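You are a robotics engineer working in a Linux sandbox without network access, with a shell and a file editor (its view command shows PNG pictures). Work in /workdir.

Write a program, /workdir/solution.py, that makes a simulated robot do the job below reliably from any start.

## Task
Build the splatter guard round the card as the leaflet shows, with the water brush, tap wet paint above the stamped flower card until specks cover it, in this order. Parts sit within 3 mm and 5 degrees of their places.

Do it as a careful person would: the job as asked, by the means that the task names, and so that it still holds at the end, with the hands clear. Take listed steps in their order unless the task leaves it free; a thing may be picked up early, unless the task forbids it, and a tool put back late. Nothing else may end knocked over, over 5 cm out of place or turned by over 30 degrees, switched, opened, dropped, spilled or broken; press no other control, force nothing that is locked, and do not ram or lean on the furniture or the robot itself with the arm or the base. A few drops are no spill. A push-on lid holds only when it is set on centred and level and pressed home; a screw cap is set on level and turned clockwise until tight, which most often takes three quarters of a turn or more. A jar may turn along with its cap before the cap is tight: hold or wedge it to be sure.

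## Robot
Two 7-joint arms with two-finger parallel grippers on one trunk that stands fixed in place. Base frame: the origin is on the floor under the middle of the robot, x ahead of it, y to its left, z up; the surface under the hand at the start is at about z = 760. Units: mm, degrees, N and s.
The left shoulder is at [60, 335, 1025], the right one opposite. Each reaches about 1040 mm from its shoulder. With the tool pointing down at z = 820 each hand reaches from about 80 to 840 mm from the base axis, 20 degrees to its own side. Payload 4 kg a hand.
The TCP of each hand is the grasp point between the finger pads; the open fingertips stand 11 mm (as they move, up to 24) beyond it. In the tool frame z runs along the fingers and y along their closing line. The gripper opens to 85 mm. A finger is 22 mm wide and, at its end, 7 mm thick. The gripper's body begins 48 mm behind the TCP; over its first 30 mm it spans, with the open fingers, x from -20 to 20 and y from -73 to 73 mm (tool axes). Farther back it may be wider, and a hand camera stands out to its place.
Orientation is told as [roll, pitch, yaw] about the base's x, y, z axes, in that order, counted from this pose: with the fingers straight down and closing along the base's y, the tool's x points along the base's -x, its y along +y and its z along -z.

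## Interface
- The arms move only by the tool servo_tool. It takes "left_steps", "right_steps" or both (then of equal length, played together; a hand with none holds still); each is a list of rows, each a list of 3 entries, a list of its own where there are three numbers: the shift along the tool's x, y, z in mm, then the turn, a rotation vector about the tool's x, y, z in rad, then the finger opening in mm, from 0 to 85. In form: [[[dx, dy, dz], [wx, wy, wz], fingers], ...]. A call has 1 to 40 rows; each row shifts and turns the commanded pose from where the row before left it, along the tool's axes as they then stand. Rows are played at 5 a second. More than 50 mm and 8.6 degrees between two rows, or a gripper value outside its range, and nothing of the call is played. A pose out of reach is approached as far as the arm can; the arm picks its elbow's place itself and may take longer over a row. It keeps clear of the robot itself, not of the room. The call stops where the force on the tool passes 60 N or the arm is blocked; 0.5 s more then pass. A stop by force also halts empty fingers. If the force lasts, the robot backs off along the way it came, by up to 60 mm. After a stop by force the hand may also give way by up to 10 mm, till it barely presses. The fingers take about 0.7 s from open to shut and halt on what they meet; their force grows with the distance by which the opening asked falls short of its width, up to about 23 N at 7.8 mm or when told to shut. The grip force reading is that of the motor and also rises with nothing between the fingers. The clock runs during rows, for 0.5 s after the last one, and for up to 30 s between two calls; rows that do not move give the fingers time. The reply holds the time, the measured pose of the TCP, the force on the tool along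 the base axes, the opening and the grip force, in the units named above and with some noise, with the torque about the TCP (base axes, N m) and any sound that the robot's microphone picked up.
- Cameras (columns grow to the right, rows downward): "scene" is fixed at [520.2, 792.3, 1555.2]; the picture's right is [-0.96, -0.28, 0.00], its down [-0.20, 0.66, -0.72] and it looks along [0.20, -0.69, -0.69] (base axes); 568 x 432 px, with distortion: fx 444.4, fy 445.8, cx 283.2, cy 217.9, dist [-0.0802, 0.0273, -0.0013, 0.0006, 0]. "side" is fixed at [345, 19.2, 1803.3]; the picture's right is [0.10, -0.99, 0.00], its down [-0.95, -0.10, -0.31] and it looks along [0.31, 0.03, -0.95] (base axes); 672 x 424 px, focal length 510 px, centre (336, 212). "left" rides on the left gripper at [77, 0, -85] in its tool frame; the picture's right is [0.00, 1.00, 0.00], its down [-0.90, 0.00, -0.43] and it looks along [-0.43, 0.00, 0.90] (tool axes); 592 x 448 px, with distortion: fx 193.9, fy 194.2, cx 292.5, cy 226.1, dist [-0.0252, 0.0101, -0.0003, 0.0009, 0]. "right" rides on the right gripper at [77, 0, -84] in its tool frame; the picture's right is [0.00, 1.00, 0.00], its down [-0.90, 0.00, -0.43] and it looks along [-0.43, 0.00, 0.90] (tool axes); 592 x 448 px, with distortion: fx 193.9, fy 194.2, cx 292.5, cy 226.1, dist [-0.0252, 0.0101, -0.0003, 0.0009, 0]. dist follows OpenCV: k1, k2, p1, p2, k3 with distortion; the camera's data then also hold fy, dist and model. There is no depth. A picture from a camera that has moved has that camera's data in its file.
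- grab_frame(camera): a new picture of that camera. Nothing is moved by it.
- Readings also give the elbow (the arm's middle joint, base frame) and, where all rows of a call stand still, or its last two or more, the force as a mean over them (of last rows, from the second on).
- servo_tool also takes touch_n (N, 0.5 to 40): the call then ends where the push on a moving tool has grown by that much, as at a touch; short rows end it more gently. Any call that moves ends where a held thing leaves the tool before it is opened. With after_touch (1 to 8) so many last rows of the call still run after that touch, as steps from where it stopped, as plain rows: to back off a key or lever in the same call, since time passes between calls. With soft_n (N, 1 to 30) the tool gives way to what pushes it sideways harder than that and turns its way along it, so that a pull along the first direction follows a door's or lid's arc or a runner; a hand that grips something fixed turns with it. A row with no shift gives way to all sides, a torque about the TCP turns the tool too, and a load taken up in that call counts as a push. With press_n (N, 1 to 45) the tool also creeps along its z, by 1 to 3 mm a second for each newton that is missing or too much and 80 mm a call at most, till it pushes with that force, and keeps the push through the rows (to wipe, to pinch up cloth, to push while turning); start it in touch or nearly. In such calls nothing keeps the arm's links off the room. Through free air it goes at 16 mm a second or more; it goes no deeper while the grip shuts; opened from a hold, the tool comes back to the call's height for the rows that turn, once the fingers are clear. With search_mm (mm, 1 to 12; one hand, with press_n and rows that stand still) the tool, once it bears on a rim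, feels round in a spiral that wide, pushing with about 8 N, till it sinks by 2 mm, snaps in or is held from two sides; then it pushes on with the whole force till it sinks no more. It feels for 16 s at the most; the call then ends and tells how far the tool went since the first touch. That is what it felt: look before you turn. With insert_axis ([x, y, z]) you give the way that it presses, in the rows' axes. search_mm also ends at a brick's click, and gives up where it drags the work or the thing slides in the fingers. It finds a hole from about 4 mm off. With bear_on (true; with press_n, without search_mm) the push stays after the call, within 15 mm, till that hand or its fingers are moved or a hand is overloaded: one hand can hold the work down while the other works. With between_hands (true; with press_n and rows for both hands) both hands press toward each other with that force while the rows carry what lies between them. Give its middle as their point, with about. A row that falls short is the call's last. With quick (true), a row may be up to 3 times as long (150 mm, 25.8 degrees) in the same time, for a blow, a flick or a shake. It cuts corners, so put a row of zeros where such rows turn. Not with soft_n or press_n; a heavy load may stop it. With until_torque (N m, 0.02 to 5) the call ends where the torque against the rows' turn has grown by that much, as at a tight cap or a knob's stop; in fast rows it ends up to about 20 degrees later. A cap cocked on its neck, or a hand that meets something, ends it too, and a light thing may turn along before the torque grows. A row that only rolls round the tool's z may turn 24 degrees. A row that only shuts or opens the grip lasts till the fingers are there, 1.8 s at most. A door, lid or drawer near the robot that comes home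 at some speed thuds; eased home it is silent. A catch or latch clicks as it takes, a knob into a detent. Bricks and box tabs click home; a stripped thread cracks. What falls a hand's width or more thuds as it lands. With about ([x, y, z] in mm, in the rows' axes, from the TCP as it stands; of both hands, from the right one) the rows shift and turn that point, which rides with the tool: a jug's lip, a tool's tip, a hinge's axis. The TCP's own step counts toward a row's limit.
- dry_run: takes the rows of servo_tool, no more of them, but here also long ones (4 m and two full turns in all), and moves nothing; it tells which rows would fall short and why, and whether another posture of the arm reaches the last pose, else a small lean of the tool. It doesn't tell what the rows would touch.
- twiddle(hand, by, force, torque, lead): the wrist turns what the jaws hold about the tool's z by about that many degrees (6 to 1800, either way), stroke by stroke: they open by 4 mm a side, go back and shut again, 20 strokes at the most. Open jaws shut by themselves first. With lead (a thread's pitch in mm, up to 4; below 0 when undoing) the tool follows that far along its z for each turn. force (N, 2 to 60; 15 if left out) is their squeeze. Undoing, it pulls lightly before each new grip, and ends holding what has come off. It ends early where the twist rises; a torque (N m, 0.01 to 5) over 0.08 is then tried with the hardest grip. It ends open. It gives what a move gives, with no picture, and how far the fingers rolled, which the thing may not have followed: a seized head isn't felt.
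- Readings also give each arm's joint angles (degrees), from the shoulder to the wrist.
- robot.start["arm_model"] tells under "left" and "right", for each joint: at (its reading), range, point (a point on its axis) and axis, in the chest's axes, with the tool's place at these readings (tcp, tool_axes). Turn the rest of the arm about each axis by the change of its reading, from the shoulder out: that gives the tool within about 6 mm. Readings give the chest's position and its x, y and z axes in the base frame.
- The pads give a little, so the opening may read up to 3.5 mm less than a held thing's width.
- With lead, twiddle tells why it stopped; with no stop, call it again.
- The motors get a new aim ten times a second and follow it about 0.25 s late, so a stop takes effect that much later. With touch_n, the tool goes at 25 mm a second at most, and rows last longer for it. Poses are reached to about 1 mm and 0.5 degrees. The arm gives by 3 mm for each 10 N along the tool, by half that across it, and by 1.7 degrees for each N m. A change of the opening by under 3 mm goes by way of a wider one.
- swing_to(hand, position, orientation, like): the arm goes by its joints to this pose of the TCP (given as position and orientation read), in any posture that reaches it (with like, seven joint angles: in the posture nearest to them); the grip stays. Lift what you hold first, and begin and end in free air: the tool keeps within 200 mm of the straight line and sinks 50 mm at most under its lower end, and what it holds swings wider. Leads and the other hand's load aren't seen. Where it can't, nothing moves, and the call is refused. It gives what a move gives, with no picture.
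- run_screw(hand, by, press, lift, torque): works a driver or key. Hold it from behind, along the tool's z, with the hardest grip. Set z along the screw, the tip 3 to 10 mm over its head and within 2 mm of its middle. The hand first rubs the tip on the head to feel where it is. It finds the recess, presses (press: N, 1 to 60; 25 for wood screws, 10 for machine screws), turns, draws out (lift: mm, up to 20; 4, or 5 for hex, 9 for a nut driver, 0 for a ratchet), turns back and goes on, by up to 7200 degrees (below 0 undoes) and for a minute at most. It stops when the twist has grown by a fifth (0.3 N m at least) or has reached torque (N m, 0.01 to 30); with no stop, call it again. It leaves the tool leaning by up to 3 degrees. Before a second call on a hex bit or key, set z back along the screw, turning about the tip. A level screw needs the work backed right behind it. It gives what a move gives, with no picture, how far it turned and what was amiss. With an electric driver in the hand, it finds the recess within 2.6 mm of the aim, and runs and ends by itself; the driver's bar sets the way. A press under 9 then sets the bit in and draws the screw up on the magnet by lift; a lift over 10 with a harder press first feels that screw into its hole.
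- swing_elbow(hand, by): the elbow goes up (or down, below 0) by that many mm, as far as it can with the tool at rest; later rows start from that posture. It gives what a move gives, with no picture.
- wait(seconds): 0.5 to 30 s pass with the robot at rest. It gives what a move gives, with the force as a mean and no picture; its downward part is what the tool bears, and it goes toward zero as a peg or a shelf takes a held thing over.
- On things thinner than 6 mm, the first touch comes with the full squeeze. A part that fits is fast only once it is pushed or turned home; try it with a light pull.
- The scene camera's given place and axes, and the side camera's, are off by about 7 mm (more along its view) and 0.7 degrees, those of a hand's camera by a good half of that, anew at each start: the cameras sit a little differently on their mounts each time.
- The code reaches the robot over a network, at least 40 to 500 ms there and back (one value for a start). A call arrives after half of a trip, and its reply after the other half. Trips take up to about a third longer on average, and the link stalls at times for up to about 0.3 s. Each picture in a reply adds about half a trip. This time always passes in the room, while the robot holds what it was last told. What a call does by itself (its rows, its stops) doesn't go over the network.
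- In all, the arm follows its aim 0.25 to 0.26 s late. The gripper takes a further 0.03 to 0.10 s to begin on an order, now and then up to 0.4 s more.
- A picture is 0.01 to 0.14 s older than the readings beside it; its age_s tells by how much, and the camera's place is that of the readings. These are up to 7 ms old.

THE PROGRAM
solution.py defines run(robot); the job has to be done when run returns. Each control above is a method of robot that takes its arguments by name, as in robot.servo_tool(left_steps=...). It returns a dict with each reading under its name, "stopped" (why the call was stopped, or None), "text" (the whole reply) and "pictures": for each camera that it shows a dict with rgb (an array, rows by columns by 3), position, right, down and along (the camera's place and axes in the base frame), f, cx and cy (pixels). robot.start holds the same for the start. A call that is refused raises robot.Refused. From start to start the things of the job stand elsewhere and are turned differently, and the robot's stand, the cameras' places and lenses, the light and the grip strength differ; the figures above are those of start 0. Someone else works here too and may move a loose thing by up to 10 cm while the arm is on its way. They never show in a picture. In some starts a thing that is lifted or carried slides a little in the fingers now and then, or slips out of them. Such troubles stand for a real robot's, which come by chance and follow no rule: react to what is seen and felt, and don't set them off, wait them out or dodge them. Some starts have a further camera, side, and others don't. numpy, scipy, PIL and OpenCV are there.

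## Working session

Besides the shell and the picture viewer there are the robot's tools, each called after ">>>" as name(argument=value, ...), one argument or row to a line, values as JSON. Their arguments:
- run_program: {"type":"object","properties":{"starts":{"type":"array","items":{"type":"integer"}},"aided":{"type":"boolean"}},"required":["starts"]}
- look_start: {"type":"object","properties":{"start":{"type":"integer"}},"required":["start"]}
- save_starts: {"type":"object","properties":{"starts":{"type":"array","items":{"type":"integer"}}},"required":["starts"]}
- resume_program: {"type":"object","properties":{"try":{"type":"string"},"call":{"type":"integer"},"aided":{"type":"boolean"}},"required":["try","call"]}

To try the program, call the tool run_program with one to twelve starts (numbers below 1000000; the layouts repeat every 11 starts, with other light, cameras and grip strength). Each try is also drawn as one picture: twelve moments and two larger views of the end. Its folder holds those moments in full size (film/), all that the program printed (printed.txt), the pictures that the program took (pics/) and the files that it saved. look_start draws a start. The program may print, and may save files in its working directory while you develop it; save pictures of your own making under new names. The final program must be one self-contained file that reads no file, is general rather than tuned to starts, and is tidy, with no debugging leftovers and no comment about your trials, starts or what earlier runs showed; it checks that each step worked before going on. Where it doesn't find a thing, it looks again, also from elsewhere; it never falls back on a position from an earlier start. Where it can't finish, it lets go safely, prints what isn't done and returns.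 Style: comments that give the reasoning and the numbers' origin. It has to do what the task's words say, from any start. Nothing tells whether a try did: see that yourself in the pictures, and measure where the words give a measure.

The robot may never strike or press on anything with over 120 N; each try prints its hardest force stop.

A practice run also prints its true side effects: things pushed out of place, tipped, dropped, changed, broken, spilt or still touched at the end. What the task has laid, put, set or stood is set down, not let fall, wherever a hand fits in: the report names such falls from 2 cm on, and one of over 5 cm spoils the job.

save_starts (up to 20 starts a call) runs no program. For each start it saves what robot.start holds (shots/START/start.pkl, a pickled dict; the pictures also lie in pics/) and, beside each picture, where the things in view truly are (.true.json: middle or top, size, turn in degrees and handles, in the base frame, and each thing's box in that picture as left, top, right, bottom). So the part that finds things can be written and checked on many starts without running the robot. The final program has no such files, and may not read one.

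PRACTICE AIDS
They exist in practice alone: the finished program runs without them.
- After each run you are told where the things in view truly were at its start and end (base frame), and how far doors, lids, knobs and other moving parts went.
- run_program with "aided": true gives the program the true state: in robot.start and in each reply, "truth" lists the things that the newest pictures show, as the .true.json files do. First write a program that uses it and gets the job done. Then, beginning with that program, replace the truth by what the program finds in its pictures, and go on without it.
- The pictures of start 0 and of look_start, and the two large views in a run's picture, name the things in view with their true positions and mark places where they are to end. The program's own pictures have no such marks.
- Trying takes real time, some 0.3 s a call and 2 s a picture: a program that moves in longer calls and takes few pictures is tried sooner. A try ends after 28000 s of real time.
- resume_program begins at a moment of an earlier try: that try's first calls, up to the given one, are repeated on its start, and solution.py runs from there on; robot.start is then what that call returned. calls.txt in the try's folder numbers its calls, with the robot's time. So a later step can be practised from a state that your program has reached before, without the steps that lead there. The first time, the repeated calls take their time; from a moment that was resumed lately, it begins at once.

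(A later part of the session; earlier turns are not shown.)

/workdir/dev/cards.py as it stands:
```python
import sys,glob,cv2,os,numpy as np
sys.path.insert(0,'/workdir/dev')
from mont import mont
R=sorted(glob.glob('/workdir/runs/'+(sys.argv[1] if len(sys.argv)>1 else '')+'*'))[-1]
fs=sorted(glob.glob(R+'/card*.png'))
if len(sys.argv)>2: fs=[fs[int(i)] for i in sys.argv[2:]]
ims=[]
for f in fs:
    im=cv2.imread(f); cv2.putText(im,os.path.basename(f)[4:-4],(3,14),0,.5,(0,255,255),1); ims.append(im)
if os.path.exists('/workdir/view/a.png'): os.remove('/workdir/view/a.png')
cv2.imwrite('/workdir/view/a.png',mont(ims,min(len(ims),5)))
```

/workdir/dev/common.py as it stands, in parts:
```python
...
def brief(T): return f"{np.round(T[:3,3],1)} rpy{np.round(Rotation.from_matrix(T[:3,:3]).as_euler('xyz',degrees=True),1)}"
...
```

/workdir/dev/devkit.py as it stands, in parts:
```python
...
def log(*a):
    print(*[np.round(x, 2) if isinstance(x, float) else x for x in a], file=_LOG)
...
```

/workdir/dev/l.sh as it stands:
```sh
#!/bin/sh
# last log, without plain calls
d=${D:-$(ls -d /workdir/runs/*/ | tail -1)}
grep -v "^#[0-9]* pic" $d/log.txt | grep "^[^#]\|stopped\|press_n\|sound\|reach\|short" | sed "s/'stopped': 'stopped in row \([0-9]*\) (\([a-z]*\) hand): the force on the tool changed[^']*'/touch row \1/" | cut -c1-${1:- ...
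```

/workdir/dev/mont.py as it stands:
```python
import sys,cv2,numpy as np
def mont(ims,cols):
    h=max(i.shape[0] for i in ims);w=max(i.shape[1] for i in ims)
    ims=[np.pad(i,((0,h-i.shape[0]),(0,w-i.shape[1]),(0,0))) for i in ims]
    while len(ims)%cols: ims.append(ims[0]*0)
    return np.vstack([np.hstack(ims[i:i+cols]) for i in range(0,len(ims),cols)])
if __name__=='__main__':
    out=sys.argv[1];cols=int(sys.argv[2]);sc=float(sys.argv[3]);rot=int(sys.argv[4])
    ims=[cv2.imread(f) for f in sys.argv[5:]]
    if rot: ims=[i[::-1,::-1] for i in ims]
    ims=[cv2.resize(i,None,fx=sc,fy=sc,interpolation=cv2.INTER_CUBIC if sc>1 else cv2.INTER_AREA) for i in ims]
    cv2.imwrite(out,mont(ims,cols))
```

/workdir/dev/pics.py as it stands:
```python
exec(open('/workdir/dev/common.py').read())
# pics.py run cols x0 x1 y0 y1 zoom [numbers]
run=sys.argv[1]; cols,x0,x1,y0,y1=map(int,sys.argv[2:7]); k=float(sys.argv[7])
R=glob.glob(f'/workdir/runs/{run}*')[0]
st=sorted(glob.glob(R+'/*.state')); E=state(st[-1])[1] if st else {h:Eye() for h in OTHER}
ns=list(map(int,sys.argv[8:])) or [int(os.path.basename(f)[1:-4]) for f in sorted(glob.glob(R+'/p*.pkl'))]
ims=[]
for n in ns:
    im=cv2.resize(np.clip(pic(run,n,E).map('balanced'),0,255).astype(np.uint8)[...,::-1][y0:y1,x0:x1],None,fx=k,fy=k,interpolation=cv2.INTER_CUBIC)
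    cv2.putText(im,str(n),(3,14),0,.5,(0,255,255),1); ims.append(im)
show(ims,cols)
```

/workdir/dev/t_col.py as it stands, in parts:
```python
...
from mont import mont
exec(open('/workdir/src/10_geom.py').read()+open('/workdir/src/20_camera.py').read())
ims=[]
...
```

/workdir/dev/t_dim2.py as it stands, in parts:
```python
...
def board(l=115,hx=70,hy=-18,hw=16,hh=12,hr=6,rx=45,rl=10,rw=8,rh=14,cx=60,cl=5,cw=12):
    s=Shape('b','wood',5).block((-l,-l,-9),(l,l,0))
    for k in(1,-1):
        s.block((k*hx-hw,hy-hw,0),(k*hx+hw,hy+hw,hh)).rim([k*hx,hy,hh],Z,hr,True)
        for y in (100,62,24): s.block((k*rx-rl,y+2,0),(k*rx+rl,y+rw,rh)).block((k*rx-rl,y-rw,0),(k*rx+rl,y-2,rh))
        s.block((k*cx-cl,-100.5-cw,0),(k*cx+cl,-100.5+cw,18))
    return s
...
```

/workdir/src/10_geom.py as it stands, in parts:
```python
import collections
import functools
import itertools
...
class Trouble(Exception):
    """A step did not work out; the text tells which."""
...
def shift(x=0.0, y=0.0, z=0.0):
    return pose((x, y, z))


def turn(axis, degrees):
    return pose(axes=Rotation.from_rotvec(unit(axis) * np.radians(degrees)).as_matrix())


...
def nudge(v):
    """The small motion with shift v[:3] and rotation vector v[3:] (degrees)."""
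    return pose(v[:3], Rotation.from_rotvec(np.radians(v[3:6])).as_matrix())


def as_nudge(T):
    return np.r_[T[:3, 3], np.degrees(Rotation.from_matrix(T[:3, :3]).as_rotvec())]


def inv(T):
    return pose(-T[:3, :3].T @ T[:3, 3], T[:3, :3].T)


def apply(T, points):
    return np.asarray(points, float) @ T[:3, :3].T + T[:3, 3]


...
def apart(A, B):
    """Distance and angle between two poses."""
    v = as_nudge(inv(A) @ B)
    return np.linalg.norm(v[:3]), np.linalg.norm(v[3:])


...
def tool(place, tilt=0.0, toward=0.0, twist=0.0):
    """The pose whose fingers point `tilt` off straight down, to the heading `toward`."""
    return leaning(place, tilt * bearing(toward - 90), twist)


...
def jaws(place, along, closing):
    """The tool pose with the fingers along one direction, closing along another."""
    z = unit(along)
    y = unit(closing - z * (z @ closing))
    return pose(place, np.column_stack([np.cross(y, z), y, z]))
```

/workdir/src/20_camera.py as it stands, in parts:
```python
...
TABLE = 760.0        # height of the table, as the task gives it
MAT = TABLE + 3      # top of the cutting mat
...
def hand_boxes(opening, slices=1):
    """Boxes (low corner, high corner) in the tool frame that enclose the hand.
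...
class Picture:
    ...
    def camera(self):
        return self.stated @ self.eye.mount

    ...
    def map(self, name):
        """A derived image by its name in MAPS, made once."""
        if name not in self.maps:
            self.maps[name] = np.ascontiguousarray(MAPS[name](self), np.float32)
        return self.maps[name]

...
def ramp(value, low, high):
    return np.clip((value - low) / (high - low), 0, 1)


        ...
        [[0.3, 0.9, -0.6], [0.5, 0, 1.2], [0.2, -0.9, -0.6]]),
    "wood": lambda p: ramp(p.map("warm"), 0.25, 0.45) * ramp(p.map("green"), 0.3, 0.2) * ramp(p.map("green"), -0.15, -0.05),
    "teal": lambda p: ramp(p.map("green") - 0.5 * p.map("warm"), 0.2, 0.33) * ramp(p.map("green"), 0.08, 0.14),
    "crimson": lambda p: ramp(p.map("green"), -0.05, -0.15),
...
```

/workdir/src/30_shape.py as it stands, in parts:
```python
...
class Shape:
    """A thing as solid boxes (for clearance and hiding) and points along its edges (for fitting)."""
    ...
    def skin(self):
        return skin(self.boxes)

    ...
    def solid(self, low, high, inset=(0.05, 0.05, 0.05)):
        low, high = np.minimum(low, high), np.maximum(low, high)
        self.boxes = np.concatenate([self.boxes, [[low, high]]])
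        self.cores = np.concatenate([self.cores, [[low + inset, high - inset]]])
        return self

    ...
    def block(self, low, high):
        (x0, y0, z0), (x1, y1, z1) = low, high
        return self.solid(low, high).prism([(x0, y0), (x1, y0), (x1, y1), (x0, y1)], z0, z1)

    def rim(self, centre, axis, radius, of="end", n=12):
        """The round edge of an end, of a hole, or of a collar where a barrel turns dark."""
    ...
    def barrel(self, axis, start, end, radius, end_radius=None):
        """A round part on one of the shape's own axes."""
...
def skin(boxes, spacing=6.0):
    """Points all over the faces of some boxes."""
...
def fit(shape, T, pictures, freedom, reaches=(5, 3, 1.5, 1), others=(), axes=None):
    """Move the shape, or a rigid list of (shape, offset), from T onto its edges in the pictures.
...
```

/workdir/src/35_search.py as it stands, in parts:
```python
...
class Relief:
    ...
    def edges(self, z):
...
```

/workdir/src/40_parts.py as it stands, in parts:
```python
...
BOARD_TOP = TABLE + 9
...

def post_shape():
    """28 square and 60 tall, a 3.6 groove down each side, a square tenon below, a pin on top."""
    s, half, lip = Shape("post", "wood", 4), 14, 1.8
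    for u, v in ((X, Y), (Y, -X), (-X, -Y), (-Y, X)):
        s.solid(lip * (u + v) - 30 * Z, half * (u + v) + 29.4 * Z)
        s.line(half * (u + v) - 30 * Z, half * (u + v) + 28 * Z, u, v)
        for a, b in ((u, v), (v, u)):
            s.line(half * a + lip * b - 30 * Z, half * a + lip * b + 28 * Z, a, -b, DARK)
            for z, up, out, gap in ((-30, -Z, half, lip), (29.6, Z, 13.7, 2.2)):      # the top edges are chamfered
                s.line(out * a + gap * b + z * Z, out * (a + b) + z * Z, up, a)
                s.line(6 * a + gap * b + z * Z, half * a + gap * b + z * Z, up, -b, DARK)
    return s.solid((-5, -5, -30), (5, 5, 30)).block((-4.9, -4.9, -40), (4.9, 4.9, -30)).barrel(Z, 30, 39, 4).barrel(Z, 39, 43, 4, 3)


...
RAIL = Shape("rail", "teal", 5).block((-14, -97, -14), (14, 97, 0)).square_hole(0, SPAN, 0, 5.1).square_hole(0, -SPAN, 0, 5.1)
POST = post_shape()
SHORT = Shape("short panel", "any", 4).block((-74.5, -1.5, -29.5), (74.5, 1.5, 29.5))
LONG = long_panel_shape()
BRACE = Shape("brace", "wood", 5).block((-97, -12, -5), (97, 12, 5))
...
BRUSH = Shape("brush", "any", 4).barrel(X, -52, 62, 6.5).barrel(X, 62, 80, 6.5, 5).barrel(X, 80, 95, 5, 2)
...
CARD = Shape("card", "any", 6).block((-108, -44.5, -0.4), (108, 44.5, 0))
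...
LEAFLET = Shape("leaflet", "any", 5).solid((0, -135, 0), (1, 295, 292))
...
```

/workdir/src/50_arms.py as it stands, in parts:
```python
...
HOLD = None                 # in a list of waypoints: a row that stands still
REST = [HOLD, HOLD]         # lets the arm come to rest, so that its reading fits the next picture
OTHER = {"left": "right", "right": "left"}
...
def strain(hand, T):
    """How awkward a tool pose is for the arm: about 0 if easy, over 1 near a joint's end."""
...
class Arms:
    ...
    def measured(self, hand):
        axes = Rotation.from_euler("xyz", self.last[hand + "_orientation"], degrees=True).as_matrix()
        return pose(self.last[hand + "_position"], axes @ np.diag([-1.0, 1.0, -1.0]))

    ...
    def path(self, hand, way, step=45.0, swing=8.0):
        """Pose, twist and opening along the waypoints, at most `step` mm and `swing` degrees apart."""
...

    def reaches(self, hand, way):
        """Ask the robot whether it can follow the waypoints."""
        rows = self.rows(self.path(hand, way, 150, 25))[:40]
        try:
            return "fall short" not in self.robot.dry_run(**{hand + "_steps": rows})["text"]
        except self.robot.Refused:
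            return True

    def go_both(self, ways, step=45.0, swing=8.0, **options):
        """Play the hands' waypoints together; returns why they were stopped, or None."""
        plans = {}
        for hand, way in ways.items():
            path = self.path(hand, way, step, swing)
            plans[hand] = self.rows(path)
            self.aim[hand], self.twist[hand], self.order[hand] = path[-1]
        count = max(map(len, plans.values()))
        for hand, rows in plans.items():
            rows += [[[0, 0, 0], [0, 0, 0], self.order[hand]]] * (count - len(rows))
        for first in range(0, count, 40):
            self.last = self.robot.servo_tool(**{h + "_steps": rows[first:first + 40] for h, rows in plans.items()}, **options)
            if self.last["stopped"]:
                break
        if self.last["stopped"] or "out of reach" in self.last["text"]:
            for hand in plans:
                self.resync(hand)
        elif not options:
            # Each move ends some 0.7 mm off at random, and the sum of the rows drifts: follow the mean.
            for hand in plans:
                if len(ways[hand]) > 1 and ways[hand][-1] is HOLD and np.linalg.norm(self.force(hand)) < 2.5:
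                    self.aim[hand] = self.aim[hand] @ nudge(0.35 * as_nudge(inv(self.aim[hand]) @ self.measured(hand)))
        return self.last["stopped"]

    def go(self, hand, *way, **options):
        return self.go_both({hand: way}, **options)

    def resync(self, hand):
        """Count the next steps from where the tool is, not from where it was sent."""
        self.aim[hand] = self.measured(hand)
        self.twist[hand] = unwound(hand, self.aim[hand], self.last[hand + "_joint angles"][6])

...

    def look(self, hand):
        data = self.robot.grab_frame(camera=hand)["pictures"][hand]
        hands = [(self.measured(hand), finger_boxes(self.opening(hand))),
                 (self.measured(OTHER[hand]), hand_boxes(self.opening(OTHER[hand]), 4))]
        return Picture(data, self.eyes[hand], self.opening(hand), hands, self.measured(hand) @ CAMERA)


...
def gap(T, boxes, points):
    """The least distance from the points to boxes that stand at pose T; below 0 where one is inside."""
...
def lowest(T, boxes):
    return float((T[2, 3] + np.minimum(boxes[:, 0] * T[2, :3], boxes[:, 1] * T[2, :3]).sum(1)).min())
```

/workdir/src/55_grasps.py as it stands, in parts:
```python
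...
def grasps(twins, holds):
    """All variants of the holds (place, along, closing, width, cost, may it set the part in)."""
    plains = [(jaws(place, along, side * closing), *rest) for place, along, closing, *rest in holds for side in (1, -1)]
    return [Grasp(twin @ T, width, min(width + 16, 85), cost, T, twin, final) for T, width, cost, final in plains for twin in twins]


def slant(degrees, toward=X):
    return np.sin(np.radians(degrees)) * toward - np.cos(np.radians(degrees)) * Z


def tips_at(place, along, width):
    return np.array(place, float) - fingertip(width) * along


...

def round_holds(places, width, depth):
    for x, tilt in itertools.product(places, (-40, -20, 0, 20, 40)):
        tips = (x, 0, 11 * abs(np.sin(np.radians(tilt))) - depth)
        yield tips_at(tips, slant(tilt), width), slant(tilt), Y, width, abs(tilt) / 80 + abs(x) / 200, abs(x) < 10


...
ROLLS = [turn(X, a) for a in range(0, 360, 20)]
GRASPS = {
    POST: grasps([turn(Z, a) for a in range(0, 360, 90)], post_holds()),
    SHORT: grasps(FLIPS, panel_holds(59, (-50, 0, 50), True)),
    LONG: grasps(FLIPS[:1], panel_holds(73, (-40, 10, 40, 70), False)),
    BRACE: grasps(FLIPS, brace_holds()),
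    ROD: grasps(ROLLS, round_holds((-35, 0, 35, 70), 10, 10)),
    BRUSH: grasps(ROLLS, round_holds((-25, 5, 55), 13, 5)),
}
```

```bash
cd /workdir; for r in 051; do D=$(ls -d runs/${r}*) dev/l.sh 210 | grep -v "^#"; done | sed "s/  */ /g;s/{'pitch': //;s/'roll': //" | paste -s | sed 's/shake/\nshake/g;s/reseat/\nreseat/g' | cut -c1-260; python3 dev/cards.py 051 -1; cp view/a.png view/b.png; ls runs/051_start3/p*.pkl | head -8; python3 dev/pics.py 051 3 100 492 60 420 1.1 4 8 13
```

```text
SAVED b call 5	 blots [] all 0 NEW 0 grip -17.2 off -0.5 angle 1	 tuft 0.75 4.5	
shake (-55, 10, 130) 84 84 n 8 w 85 at 67 0, 15} dt 1.4 [grip -20.7 off 4.5 angle 6] 	 blots [] all 42 NEW 42 mean [-35. -6. 16.] sd [46. 18. 10.] grip -20.4 off 3.3 angle 5	 tuft 0.73 4.7	
shake (0, 10, 130) 78 78 n 8 w 85 at 67 0, 15} dt 1.4 [grip -22.6 off 6.8 angle 7] 	 blots [] all 69 NEW 29 mean [-5. -1. 16.] sd [26. 20. 9.] grip -22.5 off 7.9 angle 8	 tuft 0.63 4.1	
shake (50, 15, 130) 84 84 n 8 w 85 at 67 0, 15} dt 1.4 [grip -24.4 off 9.7 angle 5] 	 blots [] all 72 NEW 4 mean [13. 13. 7.] sd [61. 14. 5.] grip -23.5 off 9.9 angle 7	 tuft 0.56 4.6	
reseat grip -24.9 off 9.5 angle 6 -> grip -17.2 off 3.9 angle 2	 blots [] all 72 NEW 0 grip -17.5 off 4.7 angle 3	 tuft 0.64 3.3	
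shake (-30, 10, 130) 84 84 n 8 w 85 at 67 0, 15} dt 1.4 [grip -18.7 off 13.0 angle 14] 	 blots [] all 90 NEW 18 mean [-25. -9. 24.] sd [16. 19. 15.] grip -18.3 off 13.1 angle 14	 tuft 0.76 3.3	
shake (25, 10, 130) 90 90 n 8 w 85 at 67 0, 15} dt -0.7 [grip -20.7 off -33.1 angle 13] stopped in row 7 (left hand): the held thing left the tool; the commanded pose is now the measured one	 blots [] all 100 NEW 10 mean [50. 27. 18.] sd [30. 11. 14.] grip -37
reseat grip -154.6 off -32.3 angle 8 -> grip -203.9 off -49.1 angle 8	 blots [] all 103 NEW 2 mean [71. 33. 4.] sd [8. 3. 0.] grip -33.7 off -17.8 angle -9	
shake (-55, 10, 130) 84 84 n 8 w 85 at 78 0, 15} dt 0.7 [grip -65.3 off 1.5 angle 13] 	 blots [] all 102 NEW 1 mean [65. 38. 10.] sd [0. 0. 0.] grip -32.3 off -18.2 angle -9	
shake (50, 10, 130) 78 78 n 8 w 85 at 50 0, 15} dt 1.5 [grip -12.0 off -21.4 angle 13] 	 blots [] all 99 NEW 0 grip -32.5 off -18.0 angle -9	SAVED c call 105
runs/051_start3/p004.pkl
runs/051_start3/p008.pkl
runs/051_start3/p013.pkl
runs/051_start3/p017.pkl
runs/051_start3/p022.pkl
runs/051_start3/p026.pkl
runs/051_start3/p031.pkl
runs/051_start3/p035.pkl
```

View /workdir/view/a.png

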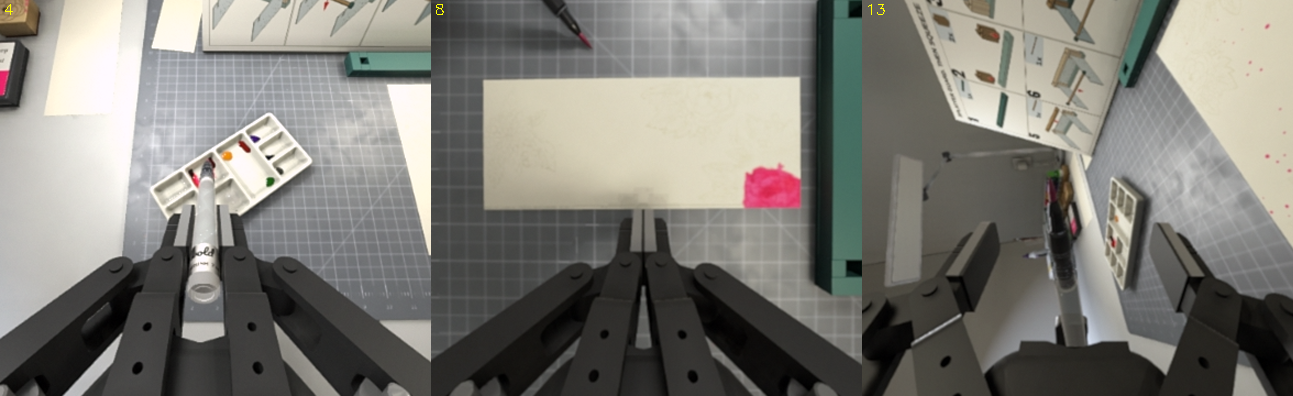

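```bash
cd /workdir; mkdir -p old; cp -r src old/src_a; python3 - <<'EOF'
p='src/20_camera.py'; s=open(p).read()
s=s.replace('''    "wood": lambda p: ramp(p.map("warm"), 0.25, 0.45) * ramp(p.map("green"), 0.3, 0.2) * ramp(p.map("green"), -0.15, -0.05),
''','''    "wood": lambda p: ramp(p.map("warm") + 0.2 * ramp(p.rgb[..., 0], 235, 250), 0.25, 0.45)     # glare clips the red
    * ramp(p.map("green"), 0.3, 0.2) * ramp(p.map("green"), -0.15, -0.05),
''')
open(p,'w').write(s)

p='src/40_parts.py'; s=open(p).read()
s=s.replace('''    return s.solid((-5, -5, -30), (5, 5, 30)).block((-4.9, -4.9, -40), (4.9, 4.9, -30)).barrel(Z, 30, 39, 4).barrel(Z, 39, 43, 4, 3)
''','''    return tenon_and_pin(s.solid((-5, -5, -30), (5, 5, 30)))
''').replace('''def post_shape():''','''def tenon_and_pin(s):
    return s.block((-4.9, -4.9, -40), (4.9, 4.9, -30)).barrel(Z, 30, 39, 4).barrel(Z, 39, 43, 4, 3).rim(43 * Z, Z, 3)


def post_shape():''').replace('''POST = post_shape()
''','''POST = post_shape()
POST_ENDS = tenon_and_pin(Shape("post's ends", "wood", 2).solid((-14, -14, -29.9), (14, 14, 29.9)))
''')
open(p,'w').write(s)

p='src/55_grasps.py'; s=open(p).read()
s=s.replace('''def round_holds(places, width, depth):
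    for x, tilt in itertools.product(places, (-40, -20, 0, 20, 40)):
        tips = (x, 0, 11 * abs(np.sin(np.radians(tilt))) - depth)
        yield tips_at(tips, slant(tilt), width), slant(tilt), Y, width, abs(tilt) / 80 + abs(x) / 200, abs(x) < 10
''','''def round_holds(places, width, depth):
    for x, tilt in itertools.product(places, (-40, -20, 0, 20, 40)):
        tips = (x, 0, 11 * abs(np.sin(np.radians(tilt))) - depth)
        yield tips_at(tips, slant(tilt), width), slant(tilt), Y, width, abs(tilt) / 80 + abs(x) / 200, x == 0
''')
s=s.replace('''    BRUSH: grasps(ROLLS, round_holds((-25, 5, 55), 13, 5)),
''','''    # For tapping, the brush lies along the fingers like a pen.
    BRUSH: grasps(ROLLS, [*round_holds((-25, 52), 13, 5), (tips_at((0, 0, 0), X, 13), X, Y, 13, 0, True)]),
''')
open(p,'w').write(s)
EOF
cat > src/60_bench.py <<'EOF'


# ---------------------------------------------------------------- handling things

class Thing:
    """A shape at pose T: in the base frame, or in the tool frame of the hand that holds it."""

    def __init__(self, shape, T):
        self.shape, self.T = shape, T
        self.hand = self.grasp = None
        self.lost = False       # then T is only where it was last


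@functools.lru_cache(maxsize=None)
def hand_skin(opening):
    return skin(hand_boxes(opening), 11.0)


def first(items):
    return items[0]


def cheapest(costs, n):
    return sorted((c for c in costs if c[0] < 50), key=first)[:n]


def meeting(spot, left, right):
    """Cost and pose of a thing at which the two hands can both have their grasp on it."""
    if any(gap(left.T @ shift(z=-a), hand_boxes(left.opening), apply(right.T @ shift(z=-b), hand_skin(right.opening))) < 10
           for a, b in ((0, 0), (35, 0), (0, 35))):
        return np.inf, None
    # The hands point at each other across the robot's middle, and both a little ahead or down.
    own = jaws((0, 0, 0), left.T[:3, 2] + right.T[:3, 2] + 0.01 * left.T[:3, 0], right.T[:3, 2] - left.T[:3, 2])
    best = np.inf, None
    for pitch, roll, ahead in itertools.product((0, 30, 60), (-25, 0, 25), (0, 70)):
        H = shift(*spot) @ shift(ahead) @ turn(X, roll) @ jaws((0, 0, 0), slant(pitch), Y) @ inv(own)
        cost = strain("left", H @ left.T) + strain("right", H @ right.T) + ahead / 700
        cost += sum(10 * max((H @ g.T)[2, 2] + 0.2, 0) for g in (left, right))     # no hand from below
        best = min(best, (cost, H), key=first)
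    return best


class Bench(Arms):
    """The arms among the things on the table."""

    def __init__(self, robot):
        super().__init__(robot)
        self.things = []
        self.home = self.board = None       # home: the rail's pose at the start
        self.light = {hand: 11.2 for hand in OTHER}     # 1.8 short of the brush's width gives about 5 N

    def add(self, shape, T):
        self.things.append(Thing(shape, T))
        return self.things[-1]

    def where(self, thing):
        return self.measured(thing.hand) @ thing.T if thing.hand else thing.T

    def load(self, hand):
        return next((thing for thing in self.things if thing.hand == hand), None)

    def floor(self, place):
        if self.board and np.abs(apply(inv(self.board.T), place)[:2]).max() < 115:
            return BOARD_TOP
        x, y, _ = apply(inv(self.home), place)
        return MAT if x > -304 and y > -234 else TABLE

    def screens(self, *but):
        """What may hide a thing from a camera."""
        return [(self.where(t), t.shape.cores) for t in self.things
                if t not in but and not t.lost and t.shape not in (LEAFLET, CARD)]

    # ------------------------------------------------------------ keeping clear

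    def obstacles(self, hand, *but, other_hand=True):
        clouds = [apply(self.where(t), t.shape.skin) for t in self.things
                  if t not in but and not t.lost and t.shape is not CARD and (t.hand is None or t.hand != hand and other_hand)]
        if other_hand:
            clouds.append(apply(self.aim[OTHER[hand]], hand_skin(round(self.opening(OTHER[hand])))))
        return np.vstack(clouds)

    def room(self, T, opening, points, load=None):
        bodies = [(T, hand_boxes(round(opening)))] + ([(T @ load.T, load.shape.boxes)] if load else [])
        return min(min(gap(U, boxes, points), lowest(U, boxes) - self.floor(U[:3, 3])) for U, boxes in bodies)

    def route(self, hand, goal):
        """The lowest way to the goal that stays 15 clear of everything, or as clear as its ends are."""
        start, points, load = self.aim[hand], self.obstacles(hand), self.load(hand)
        opening = self.opening(hand) if load else self.order[hand]
        ends = [(T[:3, 3], self.room(T, opening, points, load)) for T in (start, goal)]
        best = -np.inf, None
        for up, back in ((None, 0), (0, 0), (30, 0), (60, 0), (30, 80), (100, 0), (100, 80), (60, 160), (150, 0), (150, 160)):
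            way = [goal]
            if up is not None:
                top, near = max(start[2, 3], goal[2, 3]) + up, max(start[0, 3], goal[0, 3]) - back
                way = [shift(min(near - T[0, 3], 0), 0, top - T[2, 3]) @ T for T in (start, goal)] + way
            spare = np.inf
            for T, _, _ in self.path(hand, way, 25, 8)[1:]:
                need = min([15] + [room - 1 + 0.1 * np.linalg.norm(T[:3, 3] - at) for at, room in ends])
                spare = min(spare, self.room(T, opening, points, load) - need, 3 - min(strain(hand, T), 10))
                if spare <= best[0]:
                    break
            best = max(best, (spare, way), key=first)
            if spare >= 0:
                break
        log("  tight route", hand, best[0]) if best[0] < 0 else None
        if best[0] < -12:
            raise Trouble(f"the {hand} hand has no clear way")
        return best[1]

    def move(self, hand, *way, **options):
        """A move that nothing should stop."""
        stopped = self.go(hand, *way, **options)
        self.check_holds()
        if stopped:
            raise Trouble(f"the {hand} hand was stopped: {stopped}")

    def check_holds(self):
        for hand in OTHER:
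            thing = self.load(hand)
            if thing and (self.opening(hand) < max(thing.grasp.width - 6, 0.7) or self.last[hand + "_finger_force"] < 1.2):
                thing.T, thing.hand, thing.lost = self.where(thing), None, True
                raise Trouble(f"the {thing.shape.name} left the {hand} hand")

    def travel(self, hand, goal, opening=None):
        for last_try in (False, False, True):
            self.move(hand, *self.route(hand, goal), *([] if opening is None else [opening]), *REST)
            arrived = max(apart(goal, self.measured(hand))) < 6
            # The arm picks its own elbow, which can wander down to the table or run a joint to its end.
            if self.last[hand + "_elbow"][2] < TABLE + 280 or not (arrived or last_try):
                self.raise_elbow(hand)
            if arrived:
                return
        raise Trouble(f"the {hand} arm does not reach")

    def standpoint(self, hand, poses, opening, clearance):
        """The first of the poses that is clear and easy for the arm, else the easiest clear one, else None."""
        points, load = self.obstacles(hand), self.load(hand)
        for T in sorted(poses, key=lambda T: max(strain(hand, T), 0.6)):
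            if strain(hand, T) < 1.3 and self.room(T, opening, points, load) > clearance:
                return T
        return None

    def park(self, hand):
        """Out of the other hand's way, on the hand's own side."""
        side = 1 if hand == "left" else -1
        if side * self.aim[hand][1, 3] < 400:
            self.travel(hand, tool((450, 480 * side, 1000), 10, 0, self.twist[hand].clip(-60, 60)))

    def settle(self, hand, goal, tolerance=0.7):
        """Each move ends a little off, so repeat it until the fingers stand evenly round the goal."""
        for _ in range(4):
            off = np.abs(apply(inv(goal), self.measured(hand)[:3, 3]))
            if off[1] < tolerance and off.max() < 2 * tolerance:
                break
            self.move(hand, goal, *REST)

    # ------------------------------------------------------------ choosing grasps

    def fitness(self, hand, T, grasp, points, lift):
        """The cost of standing at T with this grasp, coming in along the fingers and going up; inf if it can't."""
        if T[2, 2] > 0.05:
            return np.inf
        height = min(lowest(T, hand_boxes(w)) for w in (grasp.width, grasp.opening)) - self.floor(apply(T, 15 * Z))
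        cost = max(strain(hand, T), strain(hand, shift(z=lift) @ T)) if height > 0.5 else np.inf
        if cost > 1.3:
            return np.inf
        boxes = hand_boxes(grasp.opening, 3)
        room = min(gap(T @ shift(z=-back), boxes, points) for back in (0, 25, 55))
        return cost + grasp.cost + max(8 - room, 0) / 5 + max(5 - height, 0) / 5 if room > 1 else np.inf

    def pick_cost(self, hand, thing, grasp, points):
        """Where other things stand close, the fingers go in less wide open."""
        best = np.inf, grasp
        for play, extra in ((7, 0.8), (11, 0.3), (16, 0)):
            grasp = grasp._replace(opening=min(grasp.width + play, 85))
            cost = self.fitness(hand, thing.T @ grasp.T, grasp, points, 60) + extra
            if cost >= best[0]:
                break
            best = cost, grasp
        return best

    def meeting(self, taker, grasp, held):
        """Things change hands low over the free table in front of the mat."""
        return meeting((500.0, self.home[1, 3] - 170, 900.0), **{taker: grasp, OTHER[taker]: held})

    def plan(self, thing, ends, last):
        """The cheapest chain of (hand, grasp) that leaves the thing in the hand `last`.

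        `ends` gives the cost of each grasp for what is to be done next.
        """
        every, other = GRASPS[thing.shape], OTHER[last]
        starts = {hand: [] for hand in OTHER}
        if thing.hand:
            starts[thing.hand] = [(0.0, thing.grasp._replace(T=inv(thing.T), plain=inv(thing.T)))]
        else:
            points = self.obstacles(last, thing, other_hand=False)
            points = points[points[:, 2] > min(self.floor(thing.T[:3, 3]), lowest(thing.T, thing.shape.boxes) + 1) + 0.5]
            starts = {hand: cheapest([self.pick_cost(hand, thing, g, points) for g in every], 40) for hand in OTHER}
        plains = {id(g.plain): g for g in every + [g for _, g in starts[last] if thing.hand]}
        final = {key: ends(g) for key, g in plains.items()}
        finals = cheapest([(final[id(g.plain)], g) for g in every], 18)
        chains = [(cost + final[id(g.plain)], [(last, g)]) for cost, g in starts[last]]
        if not any(cost < 2 for cost, _ in chains):
            chains += [(a + b + 1.5 + self.meeting(last, end, g)[0], [(other, g), (last, end)])
                       for a, g in starts[other][:16] for b, end in finals]
        if not cheapest(chains, 1):
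            for a, g in starts[last][:4]:
                for b, between in cheapest([(m.cost + self.meeting(other, m, g)[0], m) for m in every], 6):
                    chains += [(a + b + c + self.meeting(last, end, between)[0], [(last, g), (other, between), (last, end)])
                               for c, end in finals]
        if not cheapest(chains, 1):
            raise Trouble(f"no hand can get at the {thing.shape.name}")
        log("plan", thing.shape.name, cheapest(chains, 1)[0][0], [(h, brief(g.T), g.opening) for h, g in cheapest(chains, 1)[0][1]])
        return cheapest(chains, 1)[0][1][bool(thing.hand):]

    # ------------------------------------------------------------ measuring things again

    def refit(self, thing, pictures, freedom, others, axes=None):
        """Fit the thing where it is thought to be, and from other poses, which count if clearly better."""
        screens, known = self.screens(thing), self.where(thing)
        T, score = fit(thing.shape, known, pictures, freedom, (3, 1.5, 1), screens, axes)
        rivals = [fit(thing.shape, U, pictures, 3 * np.array(freedom), (5, 3, 1.5, 1), screens, axes) for U in others]
        log("  refit", thing.shape.name, as_nudge(inv(known) @ T), score, "rival", [(as_nudge(inv(known) @ U), round(q, 2)) for U, q in [max(rivals, key=lambda r: r[1])]])
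        return max([(T, score), *[(U, rival) for U, rival in rivals if rival > score + 0.08]], key=lambda result: result[1])

    def confirm(self, thing, pictures):
        """Measure a thing that lies still, or learn that someone has moved it."""
        # Moved along its length, it would still fit by its long edges.
        length = thing.shape.boxes[:, 1, 0].max()
        moved = [thing.T @ shift(x) for x in 8 * np.arange(-length // 8, length // 8 + 1)]
        T, score = self.refit(thing, pictures, (2, 2, 0.2, 0.1, 0.1, 2), moved)
        if score < 0.45:
            thing.lost = True
            raise Trouble(f"the {thing.shape.name} is not where it was")
        thing.T = T

    def inspect(self, thing, pictures):
        """Measure a held thing: it can slide over the pads and pivot between them."""
        hand = self.measured(thing.hand)
        # Held by two edges, it can also rock; the pads' faces keep anything else square.
        rocks = thing.grasp.width > 50 or thing.grasp.width == 26
        for wide in (1, 2):
            steps = np.arange(-wide, wide + 1)
            slid = [hand @ nudge((7 * x, 0, 7 * z, 0, 7 * a, 0)) @ thing.T
                    for x, z, a in itertools.product(steps, steps, range(-wide ** 2, wide ** 2 + 1))]
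            T, score = self.refit(thing, pictures, (1, 0.1, 1, 1 if rocks else 0.1, 1, 0.1), slid, hand[:3, :3])
            if score > 0.45:
                break
        if score < 0.3:
            raise Trouble(f"the {thing.shape.name} can't be made out in the {thing.hand} hand")
        # The fingers hide most of a post, so it is known better from where it stood.
        if thing.shape is not POST or max(apart(T, self.where(thing))) > 1.2:
            thing.T = inv(hand) @ T

    # ------------------------------------------------------------ taking hold and letting go

    def pinch(self, hand, *by_way_of):
        """Hold the brush with about 5 N: much more pumps water from its barrel, less lets it creep out."""
        for _ in range(5):
            self.move(hand, *by_way_of, self.light[hand], *REST)
            excess = self.last[hand + "_finger_force"] - 5.3
            log("  pinch", hand, self.light[hand], excess + 5.3)
            if abs(excess) < 0.9 or excess < -4.3:
                break
            self.light[hand] = float(np.clip(self.light[hand] + excess / 6, 10, 12))
        return excess > -3

    def grip(self, hand, thing, grasp):
        """Close the fingers, which stand round the thing, and open those of the hand that had it."""
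        giver, T = thing.hand, self.where(thing) @ grasp.T
        self.settle(hand, T)
        stood = self.measured(hand)
        if thing.shape is BRUSH:
            held = self.pinch(hand, 18, 15)
        else:
            self.move(hand, 0, 0)
            held = max(grasp.width - 4.5, 0.7) < self.opening(hand) < grasp.width + 3
        if not held:
            thing.lost = giver is None
            raise Trouble(f"the fingers missed the {thing.shape.name}")
        # The pads centre and square the thing; along them it stays as it stood.
        thing.T = nudge(as_nudge(inv(stood) @ T) * [1, 0, 1, 0, 1, 0]) @ inv(grasp.plain)
        thing.hand, thing.grasp = hand, grasp
        if giver:
            self.move(giver, min(self.opening(giver) + 16, 85), HOLD)

    def take(self, hand, thing, grasp):
        """Come in along the fingers and grip a thing that lies still or is held out by the other hand."""
        giver = thing.hand
        self.travel(hand, self.where(thing) @ grasp.T @ shift(z=-55), grasp.opening)
        expected = self.where(thing)
        if giver:
            self.inspect(thing, [self.look(hand), self.look(giver)])
        else:
            self.confirm(thing, [self.look(hand)])
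        if max(apart(expected, self.where(thing))) > 8:
            raise Trouble(f"the {thing.shape.name} has shifted, so the grasp is to be chosen anew")
        T = self.where(thing) @ grasp.T
        self.move(hand, T @ shift(z=-40), step=12)
        if self.go(hand, T, *REST, step=5, touch_n=8) and apart(T, self.measured(hand))[0] > 3:
            thing.lost = giver is None
            raise Trouble(f"the fingers met something on their way to the {thing.shape.name}")
        self.grip(hand, thing, grasp)
        if giver:
            self.move(giver, self.aim[giver] @ shift(z=-70), step=15)

    def lift(self, hand):
        """Straight up, until the load is out of any slot or groove."""
        thing, points = self.load(hand), self.obstacles(hand, other_hand=False)
        free = (up for up in range(20, 80, 10) if gap(shift(z=up) @ self.where(thing), thing.shape.boxes, points) > 4)
        self.move(hand, shift(z=next(free, 80)) @ self.aim[hand], step=6)

    def fetch(self, thing, ends, last="left"):
        """Get the thing into the hand `last`, by way of the other one if need be."""
        for hand, grasp in self.plan(thing, ends, last):
            if thing.hand:
                held = thing.grasp._replace(T=inv(thing.T))
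                H = self.meeting(hand, grasp, held)[1]
                if H is None:
                    raise Trouble(f"the {thing.shape.name} sits badly in the hand")
                self.park(hand)
                self.travel(thing.hand, H @ held.T)
                self.take(hand, thing, grasp)
            else:
                self.park(OTHER[hand])
                self.take(hand, thing, grasp)
                self.lift(hand)

    def release(self, hand):
        thing = self.load(hand)
        thing.T, thing.hand = self.where(thing), None
        self.move(hand, min(thing.grasp.width + 16, 85), HOLD, self.aim[hand] @ shift(z=-50), *REST, step=12)
EOF
python3 - <<'EOF'
p='/workdir/src/50_arms.py'; s=open(p).read()
a=s.index('    def reaches('); b=s.index('    def go_both')
s=s[:a]+s[b:]
s=s.replace('''    def look(self''','''    def raise_elbow(self, hand):
        with contextlib.suppress(self.robot.Refused):
            self.last = self.robot.swing_elbow(hand=hand, by=150)
            self.resync(hand)

    def look(self''')
open(p,'w').write(s)
p='/workdir/src/10_geom.py'; s=open(p).read()
s=s.replace("import functools","import contextlib\nimport functools")
open(p,'w').write(s)
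EOF
grep -n "twin" src/55_grasps.py old/src_a/60_bench.py; grep -h " w[0-3]\.[0-9] " runs/0[12]*/log.txt | grep -o " w[0-3]\.[0-9] " | sort | uniq -c
```

```text
src/55_grasps.py:4:# T is the tool's pose in the thing's frame. `twin` is a turn that leaves the
src/55_grasps.py:5:# thing looking the same; T is `twin` times `plain`, and `plain` is how the
src/55_grasps.py:7:Grasp = collections.namedtuple("Grasp", "T width opening cost plain twin final")
src/55_grasps.py:10:def grasps(twins, holds):
src/55_grasps.py:13:    return [Grasp(twin @ T, width, min(width + 16, 85), cost, T, twin, final) for T, width, cost, final in plains for twin in twins]
old/src_a/60_bench.py:166:            starts[thing.hand] = [(0.0, thing.grasp._replace(T=inv(thing.T), twin=np.eye(4)))]
      6  w0.2 
      8  w2.7 
     18  w2.9 
      9  w3.0 
      1  w3.1 
      3  w3.8 
```

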